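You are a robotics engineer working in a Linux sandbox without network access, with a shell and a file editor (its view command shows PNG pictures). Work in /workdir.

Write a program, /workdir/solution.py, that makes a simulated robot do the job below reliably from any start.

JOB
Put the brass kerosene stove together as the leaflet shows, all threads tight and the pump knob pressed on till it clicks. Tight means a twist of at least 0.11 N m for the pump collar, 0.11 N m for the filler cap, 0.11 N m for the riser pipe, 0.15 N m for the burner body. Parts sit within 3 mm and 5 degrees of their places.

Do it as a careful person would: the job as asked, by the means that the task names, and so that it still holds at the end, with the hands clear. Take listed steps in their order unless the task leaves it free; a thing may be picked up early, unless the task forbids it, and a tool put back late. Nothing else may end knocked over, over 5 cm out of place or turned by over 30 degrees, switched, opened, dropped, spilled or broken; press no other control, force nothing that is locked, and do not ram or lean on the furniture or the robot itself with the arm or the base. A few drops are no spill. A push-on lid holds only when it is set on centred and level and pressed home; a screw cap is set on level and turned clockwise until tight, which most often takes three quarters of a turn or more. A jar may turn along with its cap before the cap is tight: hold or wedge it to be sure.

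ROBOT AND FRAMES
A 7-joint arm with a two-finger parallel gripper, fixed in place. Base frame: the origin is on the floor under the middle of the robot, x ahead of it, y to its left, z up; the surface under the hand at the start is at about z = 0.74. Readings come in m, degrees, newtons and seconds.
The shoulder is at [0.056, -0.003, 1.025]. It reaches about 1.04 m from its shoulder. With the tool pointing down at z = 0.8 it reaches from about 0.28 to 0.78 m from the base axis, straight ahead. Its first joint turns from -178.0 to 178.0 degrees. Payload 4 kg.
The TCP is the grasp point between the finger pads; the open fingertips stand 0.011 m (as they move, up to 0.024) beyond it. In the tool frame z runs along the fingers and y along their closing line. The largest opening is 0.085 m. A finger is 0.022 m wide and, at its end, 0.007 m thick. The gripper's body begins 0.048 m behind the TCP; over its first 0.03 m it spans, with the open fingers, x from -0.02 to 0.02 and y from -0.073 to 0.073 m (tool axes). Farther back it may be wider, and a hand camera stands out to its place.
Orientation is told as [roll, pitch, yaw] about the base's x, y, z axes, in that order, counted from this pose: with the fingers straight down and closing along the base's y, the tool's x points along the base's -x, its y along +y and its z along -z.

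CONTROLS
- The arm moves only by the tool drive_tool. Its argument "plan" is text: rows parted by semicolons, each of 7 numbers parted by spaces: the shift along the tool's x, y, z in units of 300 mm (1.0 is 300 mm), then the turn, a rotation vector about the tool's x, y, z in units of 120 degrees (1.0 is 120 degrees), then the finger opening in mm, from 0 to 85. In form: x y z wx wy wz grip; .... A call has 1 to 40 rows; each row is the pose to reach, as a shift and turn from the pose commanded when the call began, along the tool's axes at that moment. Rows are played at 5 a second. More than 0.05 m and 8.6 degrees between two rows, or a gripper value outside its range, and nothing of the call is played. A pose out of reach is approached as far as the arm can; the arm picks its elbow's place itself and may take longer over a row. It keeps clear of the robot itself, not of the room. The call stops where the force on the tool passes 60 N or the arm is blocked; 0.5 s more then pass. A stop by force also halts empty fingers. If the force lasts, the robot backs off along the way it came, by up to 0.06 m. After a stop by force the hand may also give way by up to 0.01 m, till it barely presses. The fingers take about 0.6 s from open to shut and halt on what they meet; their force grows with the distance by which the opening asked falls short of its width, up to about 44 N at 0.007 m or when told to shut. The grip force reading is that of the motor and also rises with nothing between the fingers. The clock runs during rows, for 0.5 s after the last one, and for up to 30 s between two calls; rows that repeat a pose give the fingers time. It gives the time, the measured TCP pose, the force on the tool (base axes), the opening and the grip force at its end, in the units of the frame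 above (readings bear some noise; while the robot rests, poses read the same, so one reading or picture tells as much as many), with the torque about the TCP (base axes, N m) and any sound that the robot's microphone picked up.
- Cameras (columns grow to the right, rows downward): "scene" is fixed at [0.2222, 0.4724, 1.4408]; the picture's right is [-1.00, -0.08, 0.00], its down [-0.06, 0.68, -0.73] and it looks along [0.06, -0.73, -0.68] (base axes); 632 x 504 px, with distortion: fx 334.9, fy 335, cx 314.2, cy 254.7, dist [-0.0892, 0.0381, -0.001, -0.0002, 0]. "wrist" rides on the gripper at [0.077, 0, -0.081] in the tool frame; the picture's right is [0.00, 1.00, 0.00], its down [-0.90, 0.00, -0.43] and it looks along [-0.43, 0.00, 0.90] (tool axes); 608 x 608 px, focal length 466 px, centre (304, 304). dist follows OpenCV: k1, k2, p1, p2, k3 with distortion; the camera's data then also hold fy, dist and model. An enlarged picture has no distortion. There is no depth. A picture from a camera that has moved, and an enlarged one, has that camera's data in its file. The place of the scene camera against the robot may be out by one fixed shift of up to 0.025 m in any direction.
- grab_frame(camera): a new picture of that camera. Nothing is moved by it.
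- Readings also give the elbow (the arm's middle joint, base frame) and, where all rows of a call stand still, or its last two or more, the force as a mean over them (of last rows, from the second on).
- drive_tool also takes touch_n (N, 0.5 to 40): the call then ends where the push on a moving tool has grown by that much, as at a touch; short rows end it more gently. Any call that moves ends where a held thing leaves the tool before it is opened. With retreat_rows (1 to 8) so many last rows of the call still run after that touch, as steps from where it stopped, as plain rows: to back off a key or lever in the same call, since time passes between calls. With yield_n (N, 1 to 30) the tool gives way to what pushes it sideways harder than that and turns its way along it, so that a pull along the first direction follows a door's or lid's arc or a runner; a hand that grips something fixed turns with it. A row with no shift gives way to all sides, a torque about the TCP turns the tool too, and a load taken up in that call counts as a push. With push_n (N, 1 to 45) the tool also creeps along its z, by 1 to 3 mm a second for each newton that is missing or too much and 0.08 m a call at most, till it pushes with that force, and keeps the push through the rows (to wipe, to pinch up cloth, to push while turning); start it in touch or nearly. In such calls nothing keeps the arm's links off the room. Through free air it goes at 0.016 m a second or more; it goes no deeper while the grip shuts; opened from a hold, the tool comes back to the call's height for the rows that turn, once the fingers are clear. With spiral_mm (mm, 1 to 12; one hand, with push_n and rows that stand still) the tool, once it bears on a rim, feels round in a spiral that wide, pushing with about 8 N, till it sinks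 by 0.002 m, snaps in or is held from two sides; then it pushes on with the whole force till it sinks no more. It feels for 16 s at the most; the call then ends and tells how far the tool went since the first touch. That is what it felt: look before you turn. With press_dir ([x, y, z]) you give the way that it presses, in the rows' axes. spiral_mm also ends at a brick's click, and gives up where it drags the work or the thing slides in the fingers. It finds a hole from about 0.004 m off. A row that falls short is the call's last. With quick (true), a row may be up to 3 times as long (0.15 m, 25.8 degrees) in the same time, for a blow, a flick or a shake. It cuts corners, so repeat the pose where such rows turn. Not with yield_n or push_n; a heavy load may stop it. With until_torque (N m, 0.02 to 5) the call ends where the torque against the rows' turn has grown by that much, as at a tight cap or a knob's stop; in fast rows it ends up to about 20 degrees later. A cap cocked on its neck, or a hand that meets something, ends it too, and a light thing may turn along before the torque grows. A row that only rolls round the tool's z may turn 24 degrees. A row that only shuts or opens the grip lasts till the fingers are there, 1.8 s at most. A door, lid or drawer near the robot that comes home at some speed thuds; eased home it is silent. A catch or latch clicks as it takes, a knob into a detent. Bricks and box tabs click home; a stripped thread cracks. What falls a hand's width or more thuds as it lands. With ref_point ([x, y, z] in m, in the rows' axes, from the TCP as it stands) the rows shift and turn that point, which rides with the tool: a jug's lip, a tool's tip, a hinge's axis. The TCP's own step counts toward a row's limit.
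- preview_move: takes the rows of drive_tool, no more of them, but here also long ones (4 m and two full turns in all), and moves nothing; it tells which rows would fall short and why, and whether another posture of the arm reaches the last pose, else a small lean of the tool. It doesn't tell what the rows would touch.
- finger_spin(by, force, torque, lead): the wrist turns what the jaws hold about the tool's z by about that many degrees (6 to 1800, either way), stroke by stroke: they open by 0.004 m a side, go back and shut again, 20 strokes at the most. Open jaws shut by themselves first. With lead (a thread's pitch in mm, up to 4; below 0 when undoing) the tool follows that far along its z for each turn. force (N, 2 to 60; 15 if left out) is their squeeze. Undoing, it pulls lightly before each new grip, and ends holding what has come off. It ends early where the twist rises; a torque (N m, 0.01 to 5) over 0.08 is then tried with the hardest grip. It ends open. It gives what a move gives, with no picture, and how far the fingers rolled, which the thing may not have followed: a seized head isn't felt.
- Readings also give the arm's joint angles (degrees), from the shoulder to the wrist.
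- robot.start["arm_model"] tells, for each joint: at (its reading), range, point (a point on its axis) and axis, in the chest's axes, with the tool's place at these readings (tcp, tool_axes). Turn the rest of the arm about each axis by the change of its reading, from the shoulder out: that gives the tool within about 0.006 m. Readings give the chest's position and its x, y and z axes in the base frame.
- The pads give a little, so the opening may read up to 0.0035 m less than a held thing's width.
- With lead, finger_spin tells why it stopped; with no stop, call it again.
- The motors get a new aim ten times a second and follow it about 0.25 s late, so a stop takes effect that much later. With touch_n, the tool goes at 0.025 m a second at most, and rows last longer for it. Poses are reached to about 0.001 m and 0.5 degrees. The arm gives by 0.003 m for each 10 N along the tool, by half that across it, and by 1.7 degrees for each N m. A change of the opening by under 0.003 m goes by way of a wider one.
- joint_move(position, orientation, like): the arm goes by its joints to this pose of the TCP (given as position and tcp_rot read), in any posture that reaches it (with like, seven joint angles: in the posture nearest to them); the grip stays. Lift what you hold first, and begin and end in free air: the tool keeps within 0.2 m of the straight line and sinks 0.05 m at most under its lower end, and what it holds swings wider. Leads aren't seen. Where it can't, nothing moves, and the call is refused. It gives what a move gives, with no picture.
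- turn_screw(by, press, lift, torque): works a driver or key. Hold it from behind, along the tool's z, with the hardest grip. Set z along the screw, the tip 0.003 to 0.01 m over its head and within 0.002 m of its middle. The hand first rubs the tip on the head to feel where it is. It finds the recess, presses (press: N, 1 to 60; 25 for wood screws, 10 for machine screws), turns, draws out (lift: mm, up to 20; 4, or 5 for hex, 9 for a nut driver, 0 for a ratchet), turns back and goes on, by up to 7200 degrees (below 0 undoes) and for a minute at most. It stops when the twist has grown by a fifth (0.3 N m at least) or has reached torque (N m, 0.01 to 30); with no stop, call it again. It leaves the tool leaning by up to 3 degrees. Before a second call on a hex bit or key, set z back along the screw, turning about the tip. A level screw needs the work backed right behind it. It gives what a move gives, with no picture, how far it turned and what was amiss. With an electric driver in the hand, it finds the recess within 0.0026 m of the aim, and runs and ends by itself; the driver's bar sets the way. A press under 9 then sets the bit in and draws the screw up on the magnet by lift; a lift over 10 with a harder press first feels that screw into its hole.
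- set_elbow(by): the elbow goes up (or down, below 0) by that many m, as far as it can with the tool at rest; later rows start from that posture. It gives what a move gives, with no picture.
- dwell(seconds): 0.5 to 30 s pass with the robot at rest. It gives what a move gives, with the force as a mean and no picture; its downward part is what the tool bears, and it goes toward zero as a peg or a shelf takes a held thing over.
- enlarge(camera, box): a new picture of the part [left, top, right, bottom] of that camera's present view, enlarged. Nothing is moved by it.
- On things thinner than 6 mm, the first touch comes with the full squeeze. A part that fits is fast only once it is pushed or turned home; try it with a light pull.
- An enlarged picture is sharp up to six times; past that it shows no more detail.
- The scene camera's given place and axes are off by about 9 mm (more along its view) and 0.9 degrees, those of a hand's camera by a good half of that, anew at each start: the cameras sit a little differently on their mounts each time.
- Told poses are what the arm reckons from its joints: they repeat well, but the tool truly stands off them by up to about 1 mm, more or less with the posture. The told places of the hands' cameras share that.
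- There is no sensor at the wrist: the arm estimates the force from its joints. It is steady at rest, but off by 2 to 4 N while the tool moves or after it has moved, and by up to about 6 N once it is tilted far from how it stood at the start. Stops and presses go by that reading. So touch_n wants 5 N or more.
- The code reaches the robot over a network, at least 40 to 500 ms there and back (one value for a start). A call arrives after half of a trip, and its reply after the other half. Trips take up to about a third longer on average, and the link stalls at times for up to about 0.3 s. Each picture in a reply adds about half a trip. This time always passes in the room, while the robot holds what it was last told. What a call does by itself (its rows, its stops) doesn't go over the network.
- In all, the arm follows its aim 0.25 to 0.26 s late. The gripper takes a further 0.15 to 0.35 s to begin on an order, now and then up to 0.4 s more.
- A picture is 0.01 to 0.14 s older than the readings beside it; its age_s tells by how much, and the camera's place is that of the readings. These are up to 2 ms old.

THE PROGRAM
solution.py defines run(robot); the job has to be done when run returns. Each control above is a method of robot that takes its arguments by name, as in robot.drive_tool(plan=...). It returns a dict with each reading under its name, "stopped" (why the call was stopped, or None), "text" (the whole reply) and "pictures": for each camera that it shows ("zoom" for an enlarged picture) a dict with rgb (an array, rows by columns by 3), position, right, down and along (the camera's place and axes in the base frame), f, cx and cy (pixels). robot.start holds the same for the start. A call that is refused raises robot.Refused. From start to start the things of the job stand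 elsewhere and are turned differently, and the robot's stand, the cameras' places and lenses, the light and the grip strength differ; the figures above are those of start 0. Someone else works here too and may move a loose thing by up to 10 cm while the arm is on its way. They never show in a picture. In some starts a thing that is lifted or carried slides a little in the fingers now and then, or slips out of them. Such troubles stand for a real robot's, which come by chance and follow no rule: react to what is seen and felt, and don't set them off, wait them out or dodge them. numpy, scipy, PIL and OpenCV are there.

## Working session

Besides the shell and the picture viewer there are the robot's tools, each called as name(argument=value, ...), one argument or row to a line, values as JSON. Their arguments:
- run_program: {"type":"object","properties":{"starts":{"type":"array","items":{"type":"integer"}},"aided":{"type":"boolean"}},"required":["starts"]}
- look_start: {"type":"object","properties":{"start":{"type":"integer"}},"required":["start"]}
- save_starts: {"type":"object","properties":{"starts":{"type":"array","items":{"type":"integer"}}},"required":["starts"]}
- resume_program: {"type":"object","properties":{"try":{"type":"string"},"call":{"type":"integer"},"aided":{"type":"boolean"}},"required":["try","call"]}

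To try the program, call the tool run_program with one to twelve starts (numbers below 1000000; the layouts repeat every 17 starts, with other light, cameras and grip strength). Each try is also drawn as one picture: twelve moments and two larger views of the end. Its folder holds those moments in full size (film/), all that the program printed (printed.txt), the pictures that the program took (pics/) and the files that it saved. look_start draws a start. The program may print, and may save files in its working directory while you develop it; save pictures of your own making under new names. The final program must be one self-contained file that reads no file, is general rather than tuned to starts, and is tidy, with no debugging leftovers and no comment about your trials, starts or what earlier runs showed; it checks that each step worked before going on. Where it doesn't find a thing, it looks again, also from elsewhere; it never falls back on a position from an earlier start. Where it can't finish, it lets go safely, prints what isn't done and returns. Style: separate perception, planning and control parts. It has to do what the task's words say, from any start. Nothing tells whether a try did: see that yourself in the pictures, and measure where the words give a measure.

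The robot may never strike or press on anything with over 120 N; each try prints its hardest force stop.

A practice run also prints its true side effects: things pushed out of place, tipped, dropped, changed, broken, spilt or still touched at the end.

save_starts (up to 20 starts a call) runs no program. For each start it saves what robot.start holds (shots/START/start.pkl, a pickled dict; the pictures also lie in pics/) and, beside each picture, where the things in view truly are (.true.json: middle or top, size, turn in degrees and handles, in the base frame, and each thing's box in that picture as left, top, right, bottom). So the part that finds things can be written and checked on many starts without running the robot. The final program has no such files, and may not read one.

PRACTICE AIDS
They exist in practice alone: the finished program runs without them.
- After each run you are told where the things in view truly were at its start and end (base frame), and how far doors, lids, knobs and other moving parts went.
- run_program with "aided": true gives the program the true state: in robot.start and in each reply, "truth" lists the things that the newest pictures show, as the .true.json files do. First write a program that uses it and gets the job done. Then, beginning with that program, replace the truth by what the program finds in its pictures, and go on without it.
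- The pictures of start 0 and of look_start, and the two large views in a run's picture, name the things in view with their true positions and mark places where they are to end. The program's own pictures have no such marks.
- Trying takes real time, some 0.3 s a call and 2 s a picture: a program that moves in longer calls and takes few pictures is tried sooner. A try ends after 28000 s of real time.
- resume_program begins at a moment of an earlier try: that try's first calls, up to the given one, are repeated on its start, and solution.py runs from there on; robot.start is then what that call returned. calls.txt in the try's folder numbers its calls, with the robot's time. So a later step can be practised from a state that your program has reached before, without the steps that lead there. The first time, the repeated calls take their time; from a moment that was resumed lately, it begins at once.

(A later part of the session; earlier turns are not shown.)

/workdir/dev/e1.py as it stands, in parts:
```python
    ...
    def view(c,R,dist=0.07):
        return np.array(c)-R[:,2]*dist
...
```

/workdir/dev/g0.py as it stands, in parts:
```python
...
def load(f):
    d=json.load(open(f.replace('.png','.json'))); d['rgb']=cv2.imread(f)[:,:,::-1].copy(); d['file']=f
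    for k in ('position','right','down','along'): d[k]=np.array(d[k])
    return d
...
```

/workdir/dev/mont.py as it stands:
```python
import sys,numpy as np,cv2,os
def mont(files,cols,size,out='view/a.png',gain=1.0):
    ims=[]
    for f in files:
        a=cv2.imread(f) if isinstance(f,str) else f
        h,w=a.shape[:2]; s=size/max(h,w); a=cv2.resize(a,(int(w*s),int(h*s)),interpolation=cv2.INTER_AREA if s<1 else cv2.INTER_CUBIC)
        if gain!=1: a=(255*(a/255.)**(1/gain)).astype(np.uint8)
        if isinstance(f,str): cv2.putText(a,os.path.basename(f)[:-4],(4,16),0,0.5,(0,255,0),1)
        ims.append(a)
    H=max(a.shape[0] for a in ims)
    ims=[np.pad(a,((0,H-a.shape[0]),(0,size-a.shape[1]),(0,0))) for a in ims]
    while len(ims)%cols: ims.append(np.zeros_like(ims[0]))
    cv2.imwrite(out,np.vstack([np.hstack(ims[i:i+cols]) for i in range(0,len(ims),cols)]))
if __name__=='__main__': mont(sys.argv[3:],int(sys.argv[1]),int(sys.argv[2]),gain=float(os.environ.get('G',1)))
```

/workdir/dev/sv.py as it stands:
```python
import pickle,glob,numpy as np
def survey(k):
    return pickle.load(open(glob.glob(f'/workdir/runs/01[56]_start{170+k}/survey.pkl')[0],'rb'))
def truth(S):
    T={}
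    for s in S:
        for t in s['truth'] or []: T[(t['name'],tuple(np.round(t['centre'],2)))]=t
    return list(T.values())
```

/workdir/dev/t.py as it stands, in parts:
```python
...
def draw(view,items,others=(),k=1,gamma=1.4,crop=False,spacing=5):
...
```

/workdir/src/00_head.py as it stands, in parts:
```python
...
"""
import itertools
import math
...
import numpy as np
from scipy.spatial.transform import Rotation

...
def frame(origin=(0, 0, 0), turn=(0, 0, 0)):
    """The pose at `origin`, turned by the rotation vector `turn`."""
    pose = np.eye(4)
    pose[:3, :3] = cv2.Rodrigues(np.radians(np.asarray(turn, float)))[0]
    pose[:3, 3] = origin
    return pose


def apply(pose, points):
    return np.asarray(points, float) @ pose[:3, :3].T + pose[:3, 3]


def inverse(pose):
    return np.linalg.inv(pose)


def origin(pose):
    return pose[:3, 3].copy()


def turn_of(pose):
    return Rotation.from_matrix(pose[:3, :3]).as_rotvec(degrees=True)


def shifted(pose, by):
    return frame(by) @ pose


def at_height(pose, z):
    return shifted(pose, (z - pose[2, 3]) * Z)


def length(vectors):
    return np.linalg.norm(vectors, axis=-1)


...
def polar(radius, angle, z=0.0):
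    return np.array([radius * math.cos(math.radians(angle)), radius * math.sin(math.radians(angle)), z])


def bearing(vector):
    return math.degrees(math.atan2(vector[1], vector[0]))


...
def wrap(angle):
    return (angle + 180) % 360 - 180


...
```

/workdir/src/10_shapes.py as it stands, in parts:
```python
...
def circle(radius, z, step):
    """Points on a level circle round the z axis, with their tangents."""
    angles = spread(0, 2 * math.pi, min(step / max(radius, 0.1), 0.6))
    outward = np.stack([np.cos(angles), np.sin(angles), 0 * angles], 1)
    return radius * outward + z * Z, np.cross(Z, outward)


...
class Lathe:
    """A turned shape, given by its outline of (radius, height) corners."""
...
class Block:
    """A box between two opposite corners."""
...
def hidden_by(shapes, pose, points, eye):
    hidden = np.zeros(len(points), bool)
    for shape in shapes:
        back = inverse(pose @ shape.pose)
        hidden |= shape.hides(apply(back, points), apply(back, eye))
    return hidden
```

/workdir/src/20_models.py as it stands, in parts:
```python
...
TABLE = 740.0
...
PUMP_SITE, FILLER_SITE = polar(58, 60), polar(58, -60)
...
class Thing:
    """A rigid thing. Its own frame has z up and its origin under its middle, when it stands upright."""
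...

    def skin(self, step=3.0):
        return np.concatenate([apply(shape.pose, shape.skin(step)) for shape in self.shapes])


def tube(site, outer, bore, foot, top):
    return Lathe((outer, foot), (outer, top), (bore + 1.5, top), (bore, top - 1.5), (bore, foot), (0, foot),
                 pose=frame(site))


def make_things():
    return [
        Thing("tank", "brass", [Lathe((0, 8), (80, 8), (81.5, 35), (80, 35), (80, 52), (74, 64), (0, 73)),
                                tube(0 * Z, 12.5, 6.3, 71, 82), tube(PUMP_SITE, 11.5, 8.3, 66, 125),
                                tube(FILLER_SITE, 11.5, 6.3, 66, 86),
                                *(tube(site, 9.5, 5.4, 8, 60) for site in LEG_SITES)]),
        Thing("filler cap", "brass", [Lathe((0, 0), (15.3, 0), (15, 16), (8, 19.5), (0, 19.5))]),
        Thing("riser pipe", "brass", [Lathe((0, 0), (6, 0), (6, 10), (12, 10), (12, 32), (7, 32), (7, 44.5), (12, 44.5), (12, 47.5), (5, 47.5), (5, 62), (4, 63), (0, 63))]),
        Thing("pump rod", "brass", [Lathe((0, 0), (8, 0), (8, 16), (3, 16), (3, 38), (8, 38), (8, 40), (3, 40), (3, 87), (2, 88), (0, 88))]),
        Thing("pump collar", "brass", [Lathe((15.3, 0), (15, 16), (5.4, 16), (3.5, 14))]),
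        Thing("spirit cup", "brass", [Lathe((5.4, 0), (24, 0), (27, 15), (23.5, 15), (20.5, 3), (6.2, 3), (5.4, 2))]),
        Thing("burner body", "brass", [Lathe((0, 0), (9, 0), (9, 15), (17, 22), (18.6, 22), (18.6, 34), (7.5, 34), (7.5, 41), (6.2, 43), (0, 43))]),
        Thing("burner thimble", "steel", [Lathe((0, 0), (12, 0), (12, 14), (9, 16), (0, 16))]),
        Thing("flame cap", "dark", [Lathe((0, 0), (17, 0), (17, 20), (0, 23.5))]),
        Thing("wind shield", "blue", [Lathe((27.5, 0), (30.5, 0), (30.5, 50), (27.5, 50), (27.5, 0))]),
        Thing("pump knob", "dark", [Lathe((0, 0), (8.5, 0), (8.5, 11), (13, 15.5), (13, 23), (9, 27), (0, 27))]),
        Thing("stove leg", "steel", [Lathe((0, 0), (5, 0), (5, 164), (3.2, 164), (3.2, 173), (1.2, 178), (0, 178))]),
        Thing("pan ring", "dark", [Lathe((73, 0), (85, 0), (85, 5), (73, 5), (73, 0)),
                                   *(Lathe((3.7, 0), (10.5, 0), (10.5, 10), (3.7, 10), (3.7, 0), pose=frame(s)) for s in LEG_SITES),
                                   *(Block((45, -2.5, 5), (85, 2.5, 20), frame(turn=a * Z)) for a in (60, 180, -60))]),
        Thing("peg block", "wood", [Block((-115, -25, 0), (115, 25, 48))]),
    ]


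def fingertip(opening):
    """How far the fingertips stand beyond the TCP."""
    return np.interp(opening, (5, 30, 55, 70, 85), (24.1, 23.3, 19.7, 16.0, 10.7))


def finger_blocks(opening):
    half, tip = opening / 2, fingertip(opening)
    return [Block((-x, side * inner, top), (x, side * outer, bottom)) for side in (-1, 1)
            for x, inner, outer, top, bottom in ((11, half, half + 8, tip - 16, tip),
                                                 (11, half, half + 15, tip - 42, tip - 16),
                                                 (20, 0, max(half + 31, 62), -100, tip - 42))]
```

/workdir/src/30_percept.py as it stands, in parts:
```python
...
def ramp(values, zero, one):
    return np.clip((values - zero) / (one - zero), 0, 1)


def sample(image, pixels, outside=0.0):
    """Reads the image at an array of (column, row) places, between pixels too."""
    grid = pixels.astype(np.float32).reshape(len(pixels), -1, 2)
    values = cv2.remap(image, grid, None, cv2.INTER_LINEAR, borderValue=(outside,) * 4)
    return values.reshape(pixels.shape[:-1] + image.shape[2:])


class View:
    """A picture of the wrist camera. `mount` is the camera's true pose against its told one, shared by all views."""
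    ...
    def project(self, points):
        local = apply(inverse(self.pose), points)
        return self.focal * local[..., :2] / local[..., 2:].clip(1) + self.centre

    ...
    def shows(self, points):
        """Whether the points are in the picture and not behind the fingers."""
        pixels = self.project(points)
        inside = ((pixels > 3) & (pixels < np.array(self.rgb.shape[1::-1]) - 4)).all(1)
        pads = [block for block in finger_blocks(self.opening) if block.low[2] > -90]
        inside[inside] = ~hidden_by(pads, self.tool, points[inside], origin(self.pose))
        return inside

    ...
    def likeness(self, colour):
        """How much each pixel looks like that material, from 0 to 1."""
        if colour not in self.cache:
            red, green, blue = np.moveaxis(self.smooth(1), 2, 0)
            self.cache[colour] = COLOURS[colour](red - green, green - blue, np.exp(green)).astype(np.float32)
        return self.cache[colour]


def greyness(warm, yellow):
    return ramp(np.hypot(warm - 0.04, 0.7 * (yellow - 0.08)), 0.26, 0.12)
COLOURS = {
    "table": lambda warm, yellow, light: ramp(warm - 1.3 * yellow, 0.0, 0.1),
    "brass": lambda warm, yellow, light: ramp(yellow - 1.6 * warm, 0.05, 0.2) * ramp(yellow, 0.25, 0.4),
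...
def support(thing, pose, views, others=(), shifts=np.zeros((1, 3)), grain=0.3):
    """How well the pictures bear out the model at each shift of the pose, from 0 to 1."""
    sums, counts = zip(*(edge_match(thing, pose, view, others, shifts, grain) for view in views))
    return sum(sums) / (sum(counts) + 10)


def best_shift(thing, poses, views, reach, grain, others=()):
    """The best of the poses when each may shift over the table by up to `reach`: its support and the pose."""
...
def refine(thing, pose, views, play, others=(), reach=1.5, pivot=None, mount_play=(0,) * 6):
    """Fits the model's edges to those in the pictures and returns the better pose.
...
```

View /workdir/view/a.png

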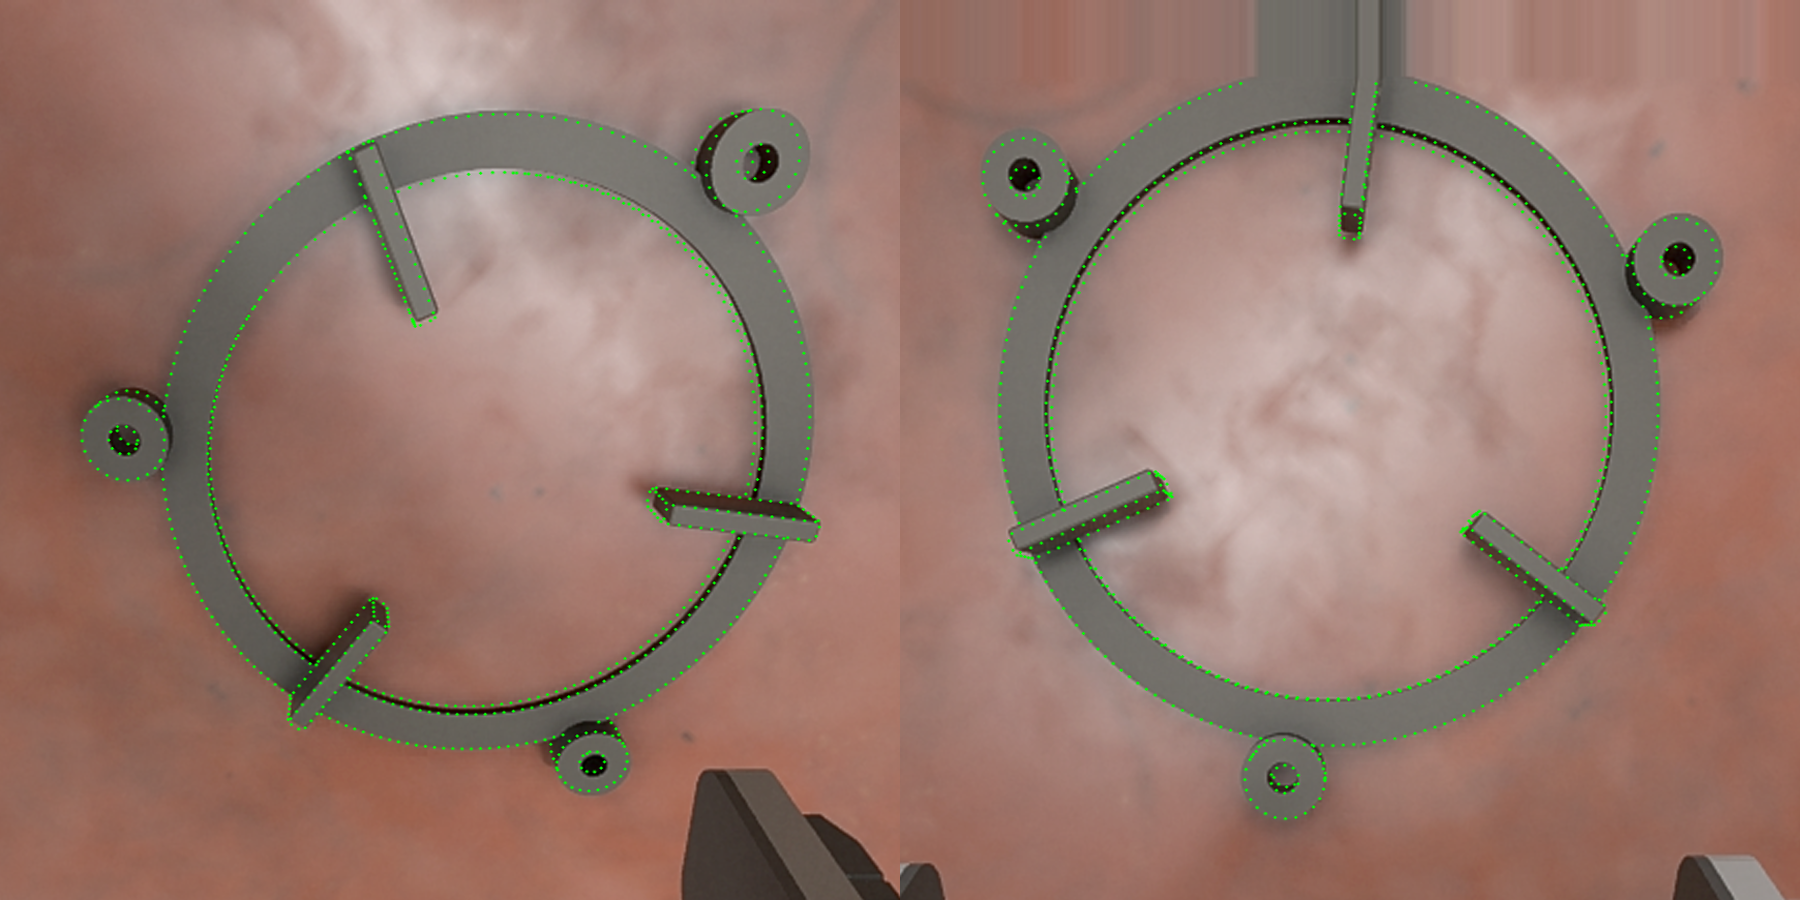

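```bash
cd /workdir && python3 - <<'E'
s=open('src/20_models.py').read()
s=s.replace("Lathe((0, 8), (80, 8), (81.5, 35), (80, 35), (80, 52), (74, 64), (0, 73))","Lathe((0, 4), (80, 4), (80, 30), (82.3, 34), (80, 35), (80, 52), (74, 64), (0, 73))")
s=s.replace("tube(0 * Z, 12.5, 6.3, 71, 82), tube(PUMP_SITE, 11.5, 8.3, 66, 125)","tube(0 * Z, 12.5, 6.8, 72, 82), tube(PUMP_SITE, 11.5, 8.4, 67, 125)").replace("tube(FILLER_SITE, 11.5, 6.3, 66, 86)","tube(FILLER_SITE, 11.5, 7, 67, 86)").replace("9.5, 5.4, 8, 60","9.5, 5.3, 8, 60")
s=s.replace("Lathe((73, 0), (85, 0), (85, 5), (73, 5), (73, 0))","Lathe((74, 0), (86, 0), (86, 4), (74, 4), (74, 0))").replace("Lathe((3.7, 0), (10.5, 0), (10.5, 10), (3.7, 10), (3.7, 0)","Lathe((4, 0), (11, 0), (11, 12), (4, 12), (4, 2)").replace("Block((45, -2.5, 5), (85, 2.5, 20)","Block((46, -2.5, 4), (86, 2.5, 20)")
s=s.replace('''[Block((-115, -25, 0), (115, 25, 48))]),
''','''[Block((-115, -25, 0), (115, 25, 48))]),
        Thing("leaflet", "paper", [Block((-210, 0, -2), (210, 325, 0), frame((0, -96, 0), 54.5 * X))]),
''')
open('src/20_models.py','w').write(s)
E
cat > src/35_search.py <<'E'

class ColourMap:
    """What several pictures say together about the materials in the room above a part of the table."""
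    CELL, STOREY = 4.0, 10.0

    def __init__(self, views, centre, reach):
        steps = np.arange(-reach, reach + 1, self.CELL)
        self.places = np.dstack([*np.meshgrid(centre[0] + steps, centre[1] + steps), np.zeros((len(steps),) * 2)])
        self.views, self.layers = views, {}

    def layer(self, colour, storey):
        if (colour, storey) not in self.layers:
            points = self.places + (TABLE + storey * self.STOREY) * Z
            seen = np.array([sample(view.likeness(colour), view.project(points), np.nan) for view in self.views])
            self.layers[colour, storey] = np.nansum(seen, 0) / (np.isfinite(seen).sum(0) + 0.1).astype(np.float32)
        return self.layers[colour, storey]

    def share(self, colour, probes):
        """For each place: the share of the probe points that have that colour, were the thing there."""
        total = 0
        for x, y, z in probes:
            layer = self.layer(colour, round((z - TABLE) / self.STOREY))
            move = np.float32([[1, 0, -x / self.CELL], [0, 1, -y / self.CELL]])
            total = total + cv2.warpAffine(layer, move, layer.shape, flags=cv2.INTER_NEAREST)
        return total / len(probes)

    def spots(self, thing, attitudes, count, taken=()):
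        """The likeliest poses: where the thing's colour lies in its shape, with table round it."""
        scores = np.array([self.share(thing.colour, on) * self.share("table", beside)
                           for on, beside in (probes_of(thing, pose) for pose in attitudes)])
        best = scores.max(0)
        for other in taken:
            cells = (apply(other.pose, other.skin())[:, :2] - self.places[0, 0, :2]) / self.CELL
            cv2.fillConvexPoly(best, cv2.convexHull(cells.round().astype(np.int32)), 0)
        for _ in range(count):
            cell = np.unravel_index(best.argmax(), best.shape)
            if best[cell] < 0.08:
                return
            yield best[cell], shifted(attitudes[scores[:, cell[0], cell[1]].argmax()], self.places[cell])
            cv2.circle(best, cell[::-1], 6, 0, -1)


def probes_of(thing, pose, count=32):
    """Points on the thing's top, and points just beside it, as seen from above."""
    skin = apply(pose, thing.skin())
    corner = skin[:, :2].min(0) - 20
    columns, rows = ((skin[:, :2] - corner) / 2).round().astype(int).T
    top = np.zeros((rows.max() + 11, columns.max() + 11), np.float32)
    np.maximum.at(top, (rows, columns), skin[:, 2])

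    def grown(cells):
        return cv2.dilate(top, cv2.getStructuringElement(cv2.MORPH_ELLIPSE, (2 * cells + 1,) * 2))

    def chosen(heights):
        cells = np.argwhere(heights > 0)
        cells = cells[(np.arange(count) * 0.618 % 1 * len(cells)).astype(int)]
        return np.column_stack([cells[:, ::-1] * 2 + corner, heights[tuple(cells.T)]])

    inside = cv2.erode(grown(2), cv2.getStructuringElement(cv2.MORPH_ELLIPSE, (5, 5)))
    return chosen(inside), chosen(grown(6) * (grown(4) == 0))

E
python3 - <<'E'
s=open('/workdir/src/30_percept.py').read()
s=s.replace('''        """How much each pixel looks like that material, from 0 to 1."""''','''        """How much each pixel looks like that material, from 0 to 1; not a number on the fingers."""''')
s=s.replace('''np.exp(green)).astype(np.float32)
''','''np.exp(green)).astype(np.float32)
            for pad in finger_blocks(self.opening):
                outline = cv2.convexHull(self.project(apply(self.tool, pad.skin(50))).astype(np.int32))
                cv2.fillConvexPoly(self.cache[colour], outline, math.nan)
''')
s=s.replace('''        pads = [block for block in finger_blocks(self.opening) if block.low[2] > -90]
        inside[inside] = ~hidden_by(pads,''','''        inside[inside] = ~hidden_by(finger_blocks(self.opening),''')
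s=s.replace("ramp(warm - 1.3 * yellow, 0.0, 0.1),","ramp(warm - 1.3 * yellow.clip(None, 0.3), 0.0, 0.1),")
open('/workdir/src/30_percept.py','w').write(s)
s=open('/workdir/src/20_models.py').read()
a=s.index("def finger_blocks")
s=s[:a]+'''def finger_blocks(opening):
    half, tip = opening / 2, fingertip(opening)
    return [Block((-11, side * half, tip - top), (11, side * (half + thick), tip - bottom))
            for side in (-1, 1) for thick, bottom, top in ((8, 0, 16), (15, 16, 50))]

'''
s=s.replace('''    def skin(self, step=3.0):
''','''    @functools.cache
    def skin(self, step=3.0):
''')
open('/workdir/src/20_models.py','w').write(s)
s=open('/workdir/src/00_head.py').read().replace("import itertools","import functools\nimport itertools"); open('/workdir/src/00_head.py','w').write(s)
E
cat > dev/a2.py <<'E'
exec(open('/workdir/dev/t.py').read())
for k in map(int,sys.argv[1:]):
    TH={t.name:t for t in make_things()}; S=survey(k); TR={t['name']:t for t in truth(S)}; t0=time.time()
    M=np.eye(4); V=[View(s['pic'],M,s['tool'],s['w']*1000) for s in S]
    tank=TH['tank']; sc,p=next(ColourMap(V,(450,50),650).spots(tank,[frame(TABLE*Z)],1))
    W=[v for v in V if v.shows(apply(p,[[0,0,70]]))[0]]
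    v=min(W,key=lambda v:length(v.project(apply(p,[0,0,70]))-304))
    _,p=best_shift(Thing('','',tank.shapes[:1]),[p],[v],20,2)
    s1,p=best_shift(tank,[p@frame(turn=a*Z) for a in range(0,360,3)],[v],4,2)
    p=refine(tank,p,[v],(5,5,0,0,0,3),reach=3)
    for r in (8,5,3,2): p=refine(tank,p,W,(10,10,0,0,0,3),reach=r,mount_play=(4,4,4,.5,.5,.5))
    tank.pose=p; tt=TR['stove tank']; c=np.array(tt['centre'])*1000-polar(12,tt['yaw']-90)
    print(k,f'tank {sc:.2f} {s1:.2f}',support(tank,p,W),len(W),(origin(p)-c)[:2],round(wrap(turn_of(p)[2]+90-tt['yaw']),1),origin(M),turn_of(M),round(time.time()-t0,1))
    np.save(f'dev/cal/{k}.npy',np.array([M,p]))
E
mkdir -p dev/cal; export OMP_NUM_THREADS=1; python3 dev/a2.py 0 1 2 3 4 5 6 7 8 > /tmp/a & python3 dev/a2.py 9 10 11 12 13 14 15 16 > /tmp/b; wait; cat /tmp/a /tmp/b
```

```text
0 tank 0.79 0.64 [0.72] 3 [ 0.73 -0.58] 0.5 [-0.66  3.81  5.49] [0.23 0.12 0.07] 1.6
1 tank 0.49 0.62 [0.74] 4 [-1.56 -1.9 ] -0.2 [ -4.01  -0.11 -12.21] [-0.61  0.02  0.3 ] 1.6
2 tank 0.62 0.57 [0.76] 3 [1.96 1.02] -0.2 [ 3.4  -1.85  9.23] [-0.04 -0.42 -0.28] 1.5
3 tank 0.66 0.67 [0.76] 4 [0.99 0.08] -0.0 [  0.61  -3.84 -11.86] [ 0.01 -0.23 -0.13] 1.6
4 tank 0.60 0.67 [0.75] 3 [ 1.77 -1.09] 0.5 [ 2.47 -7.26 -4.58] [-0.03 -0.16  0.29] 1.5
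5 tank 0.68 0.71 [0.77] 4 [-0.69  1.4 ] 0.1 [ 3.09 -0.51  1.2 ] [-0.02  0.41 -0.34] 1.6
6 tank 0.57 0.59 [0.73] 5 [ 1.31 -1.54] 0.3 [ 5.22 -0.12  9.91] [ 0.1   0.23 -0.1 ] 1.6
7 tank 0.71 0.71 [0.77] 3 [0.02 0.5 ] 0.2 [-1.88 -1.37 -2.53] [ 0.45 -0.35  0.69] 1.5
8 tank 0.79 0.62 [0.77] 2 [-0.5  -1.21] -0.8 [1.   0.78 6.52] [-0.08  0.14 -0.12] 1.3
9 tank 0.75 0.72 [0.75] 2 [-2.66 -1.06] -0.4 [-1.54  1.55 -2.11] [-0.3  -0.56  0.22] 1.5
10 tank 0.56 0.69 [0.75] 4 [-1.62  1.01] -0.2 [-1.83  2.4  -3.69] [ 0.09  0.18 -0.32] 1.6
11 tank 0.72 0.66 [0.74] 4 [0.42 0.09] -0.7 [ 0.72 -4.56 -0.97] [-0.21  0.66  0.2 ] 1.6
12 tank 0.70 0.72 [0.74] 3 [ 1.12 -1.23] 0.0 [ 0.65 -2.14  0.44] [ 0.47  0.21 -0.02] 1.5
13 tank 0.60 0.43 [0.34] 4 [-2.03 -2.45] 0.5 [ 0.44 -2.12  2.49] [0.15 0.3  0.06] 1.6
14 tank 0.66 0.62 [0.78] 3 [-0.09 -0.24] 0.4 [2.26 1.89 6.53] [-0.3   0.04  0.37] 1.5
15 tank 0.75 0.72 [0.78] 3 [-0.43  0.23] 0.4 [3.56 0.02 0.6 ] [-0.22  0.1  -0.3 ] 1.5
16 tank 0.64 0.68 [0.75] 3 [-1.75  0.11] -0.2 [ 5.38 -0.52 -5.6 ] [-0.35 -0.24 -0.28] 1.5
```

```bash
cd /workdir && sed -i 's/^from scipy.spatial.transform import Rotation/from scipy.optimize import least_squares\nfrom scipy.spatial.transform import Rotation/' src/00_head.py && cat > src/36_locate.py <<'E'

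def turns(pose, angles):
    """The pose turned about the vertical through its origin by each angle."""
    return [frame(origin(pose), angle * Z) @ shifted(pose, -origin(pose)) for angle in angles]


def sight_tank(tank, guess, view, angles):
    """The tank's pose as one view has it, while the camera's mount is still unknown: support and pose."""
    body = Thing("body", "brass", tank.shapes[:1])
    _, pose = best_shift(body, [shifted(guess, z * Z) for z in range(-15, 16, 5)], [view], 24, 2)
    _, pose = best_shift(tank, turns(pose, angles), [view], 4, 2)
    for reach in (4, 2):
        pose = refine(tank, pose, [view], (5, 5, 8, 0.5, 0.5, 3), reach=reach)
    return support(tank, pose, [view])[0], pose


def calibrate(tank, sightings):
    """Sets the camera's mount so that all the (view, pose) sightings agree; returns the tank's pose."""
    views, marks = [view for view, _ in sightings], tank.skin(30)
    seen = [view.project(apply(pose, marks)) for view, pose in sightings]
    first = sightings[0][1]

    def settle(x):
        views[0].mount[:] = frame(x[:3], x[3:6] / 10)
        return frame((first[0, 3] + x[6], first[1, 3] + x[7], TABLE), (bearing(first[:3, 0]) + x[8]) * Z)

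    def misses(x):
        world = apply(settle(x), marks)
        return np.concatenate([x, *((view.project(world) - at).ravel() for view, at in zip(views, seen))])

    pose = settle(least_squares(misses, np.zeros(9), loss="soft_l1").x)
    for reach in (2, 1):
        pose = refine(tank, pose, views, (5, 5, 0, 0, 0, 2), reach=reach, mount_play=(4, 4, 4, 0.5, 0.5, 0.5))
    return pose

E
cat > dev/a2.py <<'E'
exec(open('/workdir/dev/t.py').read())
for k in map(int,sys.argv[1:]):
    TH={t.name:t for t in make_things()}; S=survey(k); TR={t['name']:t for t in truth(S)}; t0=time.time()
    M=np.eye(4); V=[View(s['pic'],M,s['tool'],s['w']*1000) for s in S]
    tank=TH['tank']; sc,p=next(ColourMap(V,(450,50),650).spots(tank,[frame(TABLE*Z)],1))
    W=[v for v in V if v.shows(apply(p,[[0,0,70]]))[0]]
    v=min(W,key=lambda v:length(v.project(apply(p,[0,0,70]))-304))
    s1,p=sight_tank(tank,p,v,range(0,360,3)); si=[(v,*sight_tank(tank,at_height(p,740),v,[0])) for v in W]
    p=calibrate(tank,[(v,p) for v,s,p in si if s>0.55])
    tank.pose=p; tt=TR['stove tank']; c=np.array(tt['centre'])*1000-polar(12,tt['yaw']-90)
    print(k,f'tank {sc:.2f}',np.array([s[1] for s in si]),support(tank,p,W),(origin(p)-c)[:2],origin(M),round(time.time()-t0,1))
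    np.save(f'dev/cal/{k}.npy',np.array([M,p]))
E
cat > dev/a3.py <<'E'
exec(open('/workdir/dev/t.py').read())
for k in map(int,sys.argv[1:]):
    TH={t.name:t for t in make_things()}; S=survey(k); TR={t['name']:t for t in truth(S)}; t0=time.time()
    M,p=np.load(f'dev/cal/{k}.npy'); V=[View(s['pic'],M,s['tool'],s['w']*1000) for s in S]; TH['tank'].pose=p
    cm=ColourMap(V,origin(p),560); known=[TH['tank']]; out=f'{k}'
    for n,ang in (('leaflet',range(0,360,5)),('peg block',range(0,180,5)),('pan ring',range(0,120,5)),*((n,[0]) for n in ('wind shield','spirit cup','burner body','filler cap','pump collar','flame cap','pump knob','burner thimble'))):
        t=TH[n]; R=[]
        for sc,p in cm.spots(t,turns(frame(TABLE*Z),ang),4 if len(ang)==1 else 2,known[:4]):
            W=[v for v in V if v.shows(apply(p,t.skin(20))).mean()>0.3]
            if not W: continue
            big=n=='leaflet'
            _,p=best_shift(t,turns(p,np.arange(-4,4.1,1) if len(ang)>1 else [0]),W,18 if big else 7,3 if big else 1.4,known[:4])
            p=refine(t,p,W,(3,3,0,0,0,2*(len(ang)>1)),known[:4],reach=2); s=support(t,p,W,known[:4])[0]
            e=length(origin(p)[:2]-np.array(TR[n]['centre'][:2])*1000) if n in TR else 0
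            R.append((sc,s,e,p))
        g=[r for r in R if r[2]<(25 if n=='leaflet' else 13)]; b=[r for r in R if r[2]>=25]
        f=lambda L:('%02d/%02d'%tuple(100*x for x in max(L,key=lambda r:r[1]+r[0]/3)[:2]) if L else '--/--')
        out+=f' {n.split()[0][:2]+n.split()[-1][:3]} {f(g)}>{f(b)}'
        t.pose=max(R,key=lambda r:r[0]*r[1])[3]; known.append(t)
    print(out,round(time.time()-t0))
    if k==4: mont([draw(V[i],[(t,t.pose) for t in known],k=1.5) for i in (6,7)],2,900)
E
export OMP_NUM_THREADS=1; python3 dev/a2.py 0 1 2 3 4 5 6 7 8 > /tmp/a & python3 dev/a2.py 9 10 11 12 13 14 15 16 > /tmp/b; wait; cat /tmp/a /tmp/b;  python3 dev/a3.py 0 1 2 3 4 5 6 7 8 > /tmp/a & python3 dev/a3.py 9 10 11 12 13 14 15 16 > /tmp/b; wait; cat /tmp/a /tmp/b
```

```text
0 tank 0.79 [0.64 0.76 0.71] [0.73] [ 0.51 -0.77] [-0.54  4.03  5.75] 1.9
1 tank 0.49 [0.76 0.7  0.76 0.44] [0.74] [-1.19 -1.67] [ -4.16  -0.31 -12.28] 1.8
2 tank 0.62 [0.73 0.77 0.76] [0.76] [1.98 1.03] [ 3.55 -1.94  9.24] 1.7
3 tank 0.66 [0.77 0.72 0.75 0.7 ] [0.77] [1.15 0.28] [ -0.14  -4.21 -11.83] 1.8
4 tank 0.60 [0.71 0.71 0.79] [0.75] [ 1.76 -1.24] [ 2.89 -7.33 -4.6 ] 1.7
5 tank 0.68 [0.77 0.72 0.62 0.8 ] [0.77] [-0.66  1.36] [ 3.23 -0.14  1.16] 1.9
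6 tank 0.57 [0.71 0.77 0.57 0.78 0.69] [0.73] [ 1.35 -1.58] [ 5.34 -0.2   9.92] 1.9
7 tank 0.71 [0.76 0.79 0.75] [0.77] [-0.05  0.59] [-2.17 -1.35 -2.53] 1.8
8 tank 0.79 [0.77 0.76] [0.77] [-0.57 -1.3 ] [1.22 0.91 6.5 ] 1.5
9 tank 0.75 [0.71 0.74] [0.74] [-3.86 -2.66] [ 0.65  2.   -2.26] 1.7
10 tank 0.56 [0.76 0.72 0.71 0.78] [0.75] [-1.62  1.  ] [-1.81  2.35 -3.67] 1.9
11 tank 0.72 [0.67 0.74 0.67 0.73] [0.74] [ 0.37 -0.15] [ 1.82 -4.05 -1.09] 1.8
12 tank 0.70 [0.71 0.73 0.76] [0.74] [ 1.11 -1.42] [ 1.2  -2.38  0.42] 1.7
13 tank 0.60 [0.73 0.74 0.74 0.77] [0.76] [1.42 0.99] [ 0.64 -7.99 17.67] 1.8
14 tank 0.66 [0.76 0.76 0.79] [0.78] [-0.04 -0.39] [2.81 1.97 6.51] 1.7
15 tank 0.75 [0.79 0.76 0.78] [0.78] [-0.36  0.03] [4.36 0.11 0.57] 1.7
16 tank 0.64 [0.76 0.74 0.74] [0.76] [-1.78 -0.14] [ 6.23 -0.47 -5.61] 1.8
0 lelea 41/27>40/12 peblo 49/76>--/-- parin 84/69>40/01 wishi 50/72>18/09 spcup 60/76>33/22 bubod 49/69>57/29 ficap 47/73>79/82 pucol 79/85>47/60 flcap 85/75>47/46 pukno 58/73>85/38 buthi 69/70>49/08 7
1 lelea --/-->39/10 peblo 58/74>55/30 parin 51/70>32/03 wishi 33/73>13/-6 spcup 60/74>24/09 bubod --/-->39/32 ficap 37/70>35/72 pucol 35/78>37/55 flcap 73/74>38/26 pukno 54/69>83/29 buthi 67/63>53/42 7
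2 lelea --/-->44/12 peblo 61/78>--/-- parin 45/73>38/08 wishi 34/77>15/-6 spcup 49/67>28/13 bubod --/-->55/24 ficap 35/72>74/80 pucol 74/80>35/55 flcap 75/69>40/19 pukno --/-->86/29 buthi 70/61>58/37 6
3 lelea 43/29>43/06 peblo 51/70>46/51 parin 80/68>37/07 wishi 43/72>18/13 spcup 64/75>40/20 bubod 72/65>46/23 ficap 43/74>54/74 pucol 54/80>43/60 flcap 69/62>46/33 pukno 61/62>76/37 buthi 68/66>49/10 6
4 lelea 46/05>--/-- peblo 53/75>--/-- parin 79/69>38/03 wishi 41/75>--/-- spcup 70/76>35/12 bubod 61/63>50/25 ficap --/-->42/77 pucol 42/80>55/23 flcap 84/69>47/42 pukno 56/78>84/26 buthi 77/51>51/55 6
5 lelea --/-->46/07 peblo 66/66>--/-- parin 68/72>37/05 wishi 45/76>--/-- spcup --/-->24/18 bubod --/-->42/21 ficap 42/81>62/83 pucol 62/83>42/62 flcap 77/76>39/26 pukno --/-->89/36 buthi 69/73>53/57 6
6 lelea --/-->41/05 peblo 71/74>61/29 parin 49/69>34/04 wishi 36/78>09/07 spcup 38/74>28/15 bubod --/-->40/26 ficap 36/71>62/81 pucol 62/83>36/56 flcap 78/73>48/20 pukno 56/71>89/30 buthi 63/55>69/37 6
7 lelea 47/34>--/-- peblo 48/74>--/-- parin 81/70>43/01 wishi 68/76>20/-1 spcup 57/75>45/14 bubod 85/68>35/41 ficap 48/72>65/82 pucol 65/83>48/57 flcap 82/63>62/00 pukno --/-->87/27 buthi 76/61>51/05 6
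8 lelea --/-->34/08 peblo 66/79>--/-- parin --/-->35/02 wishi 42/79>14/-4 spcup 59/73>28/23 bubod 48/70>49/41 ficap 40/79>51/79 pucol 51/83>40/63 flcap 72/73>49/35 pukno 56/71>71/43 buthi 71/64>50/09 6
9 lelea 57/38>62/29 peblo 63/68>58/40 parin 70/49>37/04 wishi 45/77>17/00 spcup 60/66>28/19 bubod 76/57>58/25 ficap 41/63>78/70 pucol 78/67>41/51 flcap 77/56>37/25 pukno 43/64>76/29 buthi 72/58>53/64 6
10 lelea --/-->39/09 peblo 52/78>48/56 parin 32/70>33/03 wishi 29/56>12/03 spcup 60/71>29/17 bubod --/-->39/25 ficap 36/73>64/80 pucol 64/81>36/57 flcap 86/74>36/23 pukno --/-->87/31 buthi 65/64>66/59 6
11 lelea 43/27>44/17 peblo 54/77>--/-- parin 76/74>37/02 wishi 46/78>16/05 spcup 64/79>34/19 bubod 60/69>49/24 ficap 50/76>50/80 pucol 50/83>50/60 flcap 83/72>46/34 pukno 63/66>81/28 buthi 77/70>45/11 6
12 lelea 39/20>41/15 peblo 52/69>--/-- parin 70/70>44/07 wishi 66/72>22/00 spcup 39/76>46/33 bubod 79/58>30/30 ficap 47/71>43/80 pucol 43/84>47/54 flcap 85/63>47/21 pukno 55/72>87/22 buthi 73/61>55/09 5
13 lelea 45/14>--/-- peblo 66/75>52/54 parin 69/70>35/02 wishi 29/79>15/-2 spcup 60/75>30/21 bubod 51/69>40/29 ficap 41/76>73/81 pucol 73/80>41/60 flcap 77/69>38/42 pukno 49/74>79/32 buthi 70/63>41/38 6
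14 lelea --/-->44/04 peblo 62/85>55/45 parin 69/73>35/03 wishi 43/78>18/-4 spcup 38/52>30/21 bubod 47/64>42/33 ficap 41/78>47/34 pucol --/-->41/59 flcap 85/77>45/42 pukno 57/75>88/31 buthi 75/64>49/38 6
15 lelea --/-->37/07 peblo --/-->58/43 parin 78/71>46/05 wishi 49/73>21/09 spcup --/-->30/17 bubod 64/66>39/26 ficap 37/70>54/77 pucol 54/81>37/55 flcap 88/67>50/35 pukno 65/72>90/32 buthi 79/68>51/43 6
16 lelea --/-->50/05 peblo 70/70>61/47 parin 72/67>36/08 wishi 40/73>14/-1 spcup 59/75>38/14 bubod 74/64>41/31 ficap 49/74>46/72 pucol 46/80>49/63 flcap 81/57>49/17 pukno --/-->84/26 buthi 80/58>47/19 6
```

View /workdir/view/a.png

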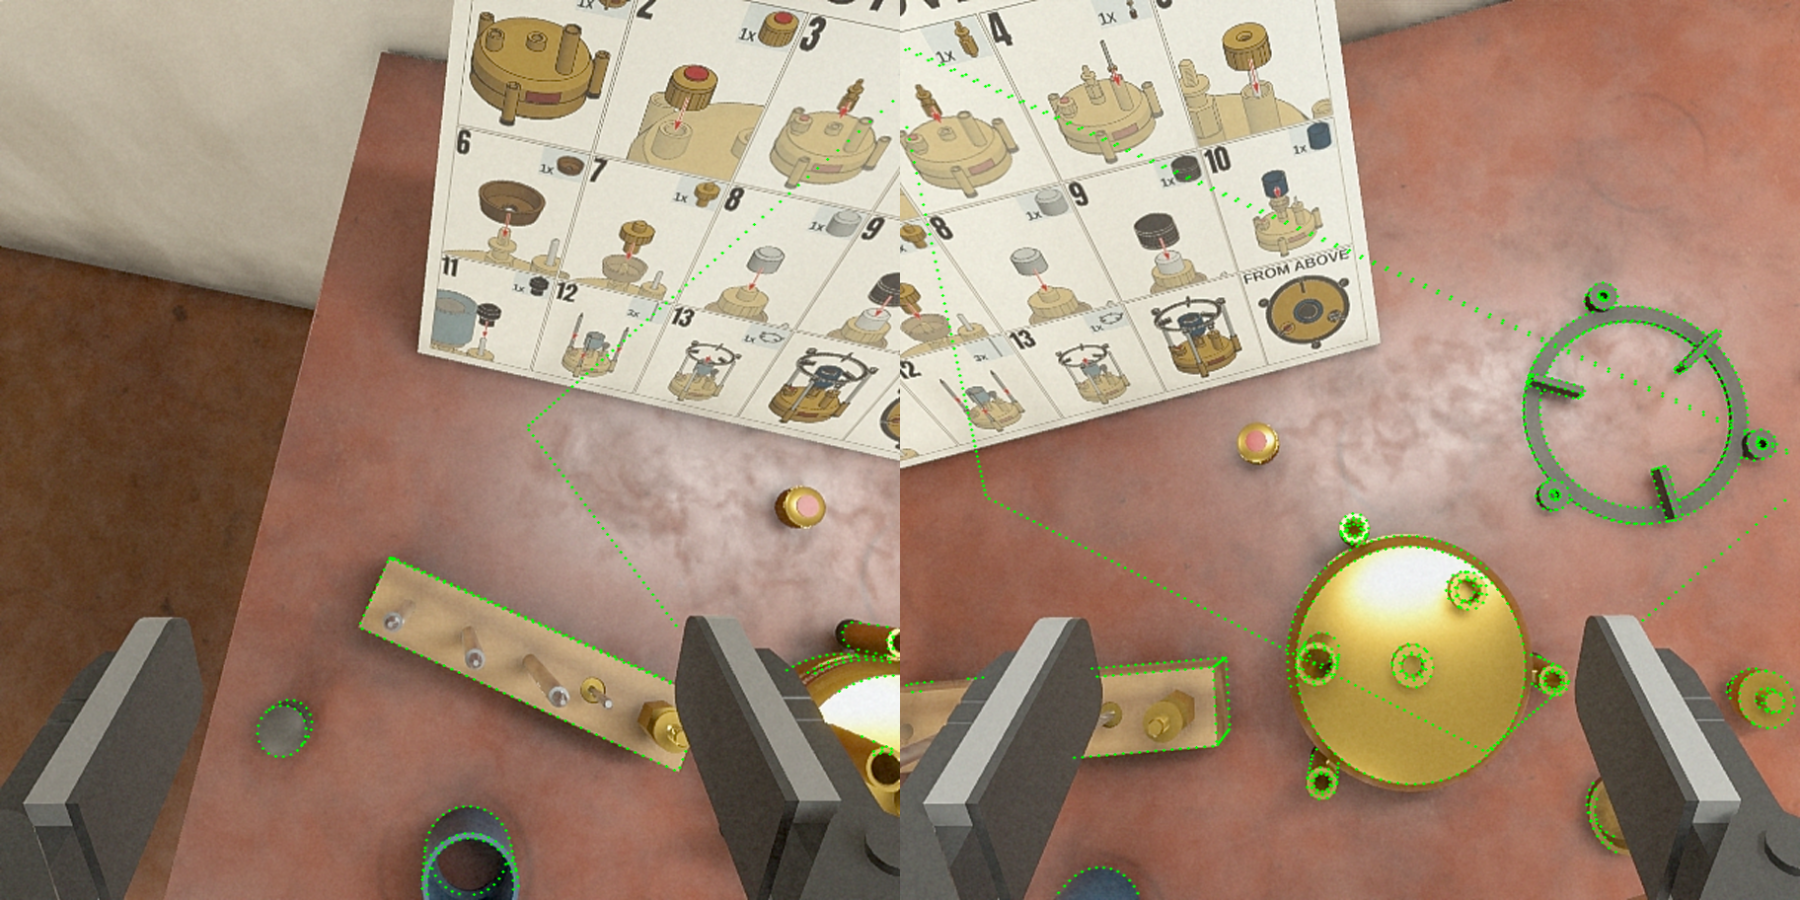

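```bash
cd /workdir && cat > dev/a4.py <<'E'
exec(open('/workdir/dev/t.py').read())
for k in (0,3,7,10,15):
    S=survey(k); TR={t['name']:t for t in truth(S)}
    M,p=np.load(f'dev/cal/{k}.npy'); V=[View(s['pic'],M,s['tool'],s['w']*1000) for s in S]
    L=TR['leaflet']; p0=frame((L['centre'][0]*1000,L['centre'][1]*1000,740),L['yaw']*Z)@frame((0,-96,0)); R=[]
    for lean in range(52,70,2):
        t=Thing('','paper',[Block((-210,0,-0.3),(210,265/np.sin(np.radians(lean)),0),frame(turn=lean*X))])
        s,p=best_shift(t,turns(p0,[-.5,0,.5]),V,8,1); R.append((round(s,2),lean,origin(inverse(p0)@p)))
    print(k,max(R,key=lambda r:r[0]))
E
python3 dev/a4.py; D=runs/006_start9/pics; ls $D | grep png | tr '\n' ' '; python3 - <<'E'
import pickle
for r in ('006','007','010','011','013'):
    print(r,[(s['n'],s['tag']) for s in pickle.load(open(f'/workdir/runs/{r}_start9/shots.pkl','rb'))])
E
```

```text
0 (np.float64(0.73), 60, array([ 2.03, -0.93,  0.  ]))
3 (np.float64(0.77), 60, array([-0.99,  0.1 ,  0.  ]))
7 (np.float64(0.82), 60, array([-0.99, -0.1 ,  0.  ]))
10 (np.float64(0.92), 62, array([-0.62,  0.79,  0.  ]))
15 (np.float64(0.82), 60, array([-0.75,  0.66,  0.  ]))
000_scene.png 000_wrist.png 032_zoom.png 035_zoom.png 038_zoom.png 055_zoom.png 058_zoom.png 061_zoom.png 078_zoom.png 081_zoom.png 084_zoom.png 100_zoom.png 103_zoom.png 106_zoom.png 121_zoom.png 125_zoom.png 127_zoom.png 143_zoom.png 146_zoom.png 148_zoom.png 163_zoom.png 167_zoom.png 169_zoom.png 183_zoom.png 187_zoom.png 189_zoom.png 204_zoom.png 207_zoom.png 209_zoom.png 224_zoom.png 227_zoom.png 229_zoom.png 243_zoom.png 246_zoom.png 247_zoom.png 250_zoom.png 258_zoom.png 260_zoom.png 263_zoom.png 006 [(24, 'spirit cup hand'), (27, 'spirit cup0'), (29, 'spirit cup-40'), (42, 'pump collar hand'), (45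, 'pump collar0'), (47, 'pump collar-40'), (60, 'burner body hand'), (63, 'burner body0'), (65, 'burner body-40'), (78, 'pump knob hand'), (81, 'pump knob0'), (83, 'pump knob-40'), (96, 'filler cap hand'), (99, 'filler cap0'), (101, 'filler cap-40'), (114, 'burner thimble hand'), (117, 'burner thimble0'), (119, 'burner thimble-40'), (132, 'flame cap hand'), (135, 'flame cap0'), (137, 'flame cap-40'), (150, 'wind shield hand'), (153, 'wind shield0'), (155, 'wind shield-40'), (168, 'riser pipe hand'), (171, 'riser pipe0'), (173, 'riser pipe-40'), (186, 'pump rod hand'), (189, 'pump rod0'), (191, 'pump rod-40'), (204, 'stove leg hand'), (207, 'stove leg0'), (208, 'stove legtip'), (210, 'stove leg-40'), (218, 'hand'), (220, 'hand'), (222, 'hand')]
007 [(15, 'filler cap pre'), (17, 'filler cap set'), (23, 'filler cap done'), (36, 'riser pipe pre'), (38, 'riser pipe set'), (44, 'riser pipe done')]
010 [(10, 'pump rod hand'), (13, 'pump rod0'), (15, 'pump rod-40'), (22, 'pump rod pre'), (24, 'pump rod set'), (27, 'pump rod done'), (42, 'pump collar pre'), (44, 'pump collar set'), (48, 'pump collar done'), (63, 'spirit cup pre'), (65, 'spirit cup set'), (68, 'spirit cup done'), (83, 'burner body pre'), (85, 'burner body set'), (89, 'burner body done'), (104, 'burner thimble pre'), (106, 'burner thimble set'), (109, 'burner thimble done'), (124, 'flame cap pre'), (126, 'flame cap set'), (129, 'flame cap done'), (139, 'wind shield hand'), (142, 'wind shield0'), (144, 'wind shield-40'), (151, 'wind shield pre'), (153, 'wind shield set'), (156, 'wind shield done'), (171, 'pump knob pre'), (173, 'pump knob set')]
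011 [(12, 'pump collar done'), (27, 'spirit cup pre'), (29, 'spirit cup set'), (32, 'spirit cup done'), (47, 'burner body pre'), (49, 'burner body set'), (98, 'burner body done'), (113, 'burner thimble pre'), (115, 'burner thimble set'), (118, 'burner thimble done'), (133, 'flame cap pre'), (135, 'flame cap set'), (138, 'flame cap done')]
013 [(14, 'riser pipe pre'), (16, 'riser pipe set'), (19, 'riser pipe done'), (34, 'pump rod pre'), (36, 'pump rod set'), (39, 'pump rod done'), (54, 'pump collar pre'), (56, 'pump collar set'), (59, 'pump collar done'), (74, 'burner body pre'), (76, 'burner body set'), (80, 'burner body done'), (94, 'wind shield'), (98, 'wind shield done'), (113, 'pump knob pre'), (115, 'pump knob set'), (126, 'pump knob done'), (140, 'stove leg pre'), (142, 'stove leg set'), (145, 'stove leg done'), (160, 'stove leg pre'), (162, 'stove leg set'), (165, 'stove leg done'), (179, 'stove leg pre'), (181, 'stove leg set'), (184, 'stove leg done'), (187, 'legs'), (189, 'legs'), (191, 'legs'), (193, 'ring'), (195, 'ring'), (197, 'ring')]
```

```bash
cd /workdir && D=runs/006_start9/pics; G=1.5 python3 dev/mont.py 6 310 $(for n in 032 055 078 100 121 143 163 204 243 038 061 084 106 127 148 169 247; do echo $D/${n}_zoom.png; done) runs/013_start9/pics/{042,048,067,092,116}_zoom.png $(ls runs/010_start9/pics/*zoom.png | sed -n '2p;24p')
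```

```text
(no output)
```

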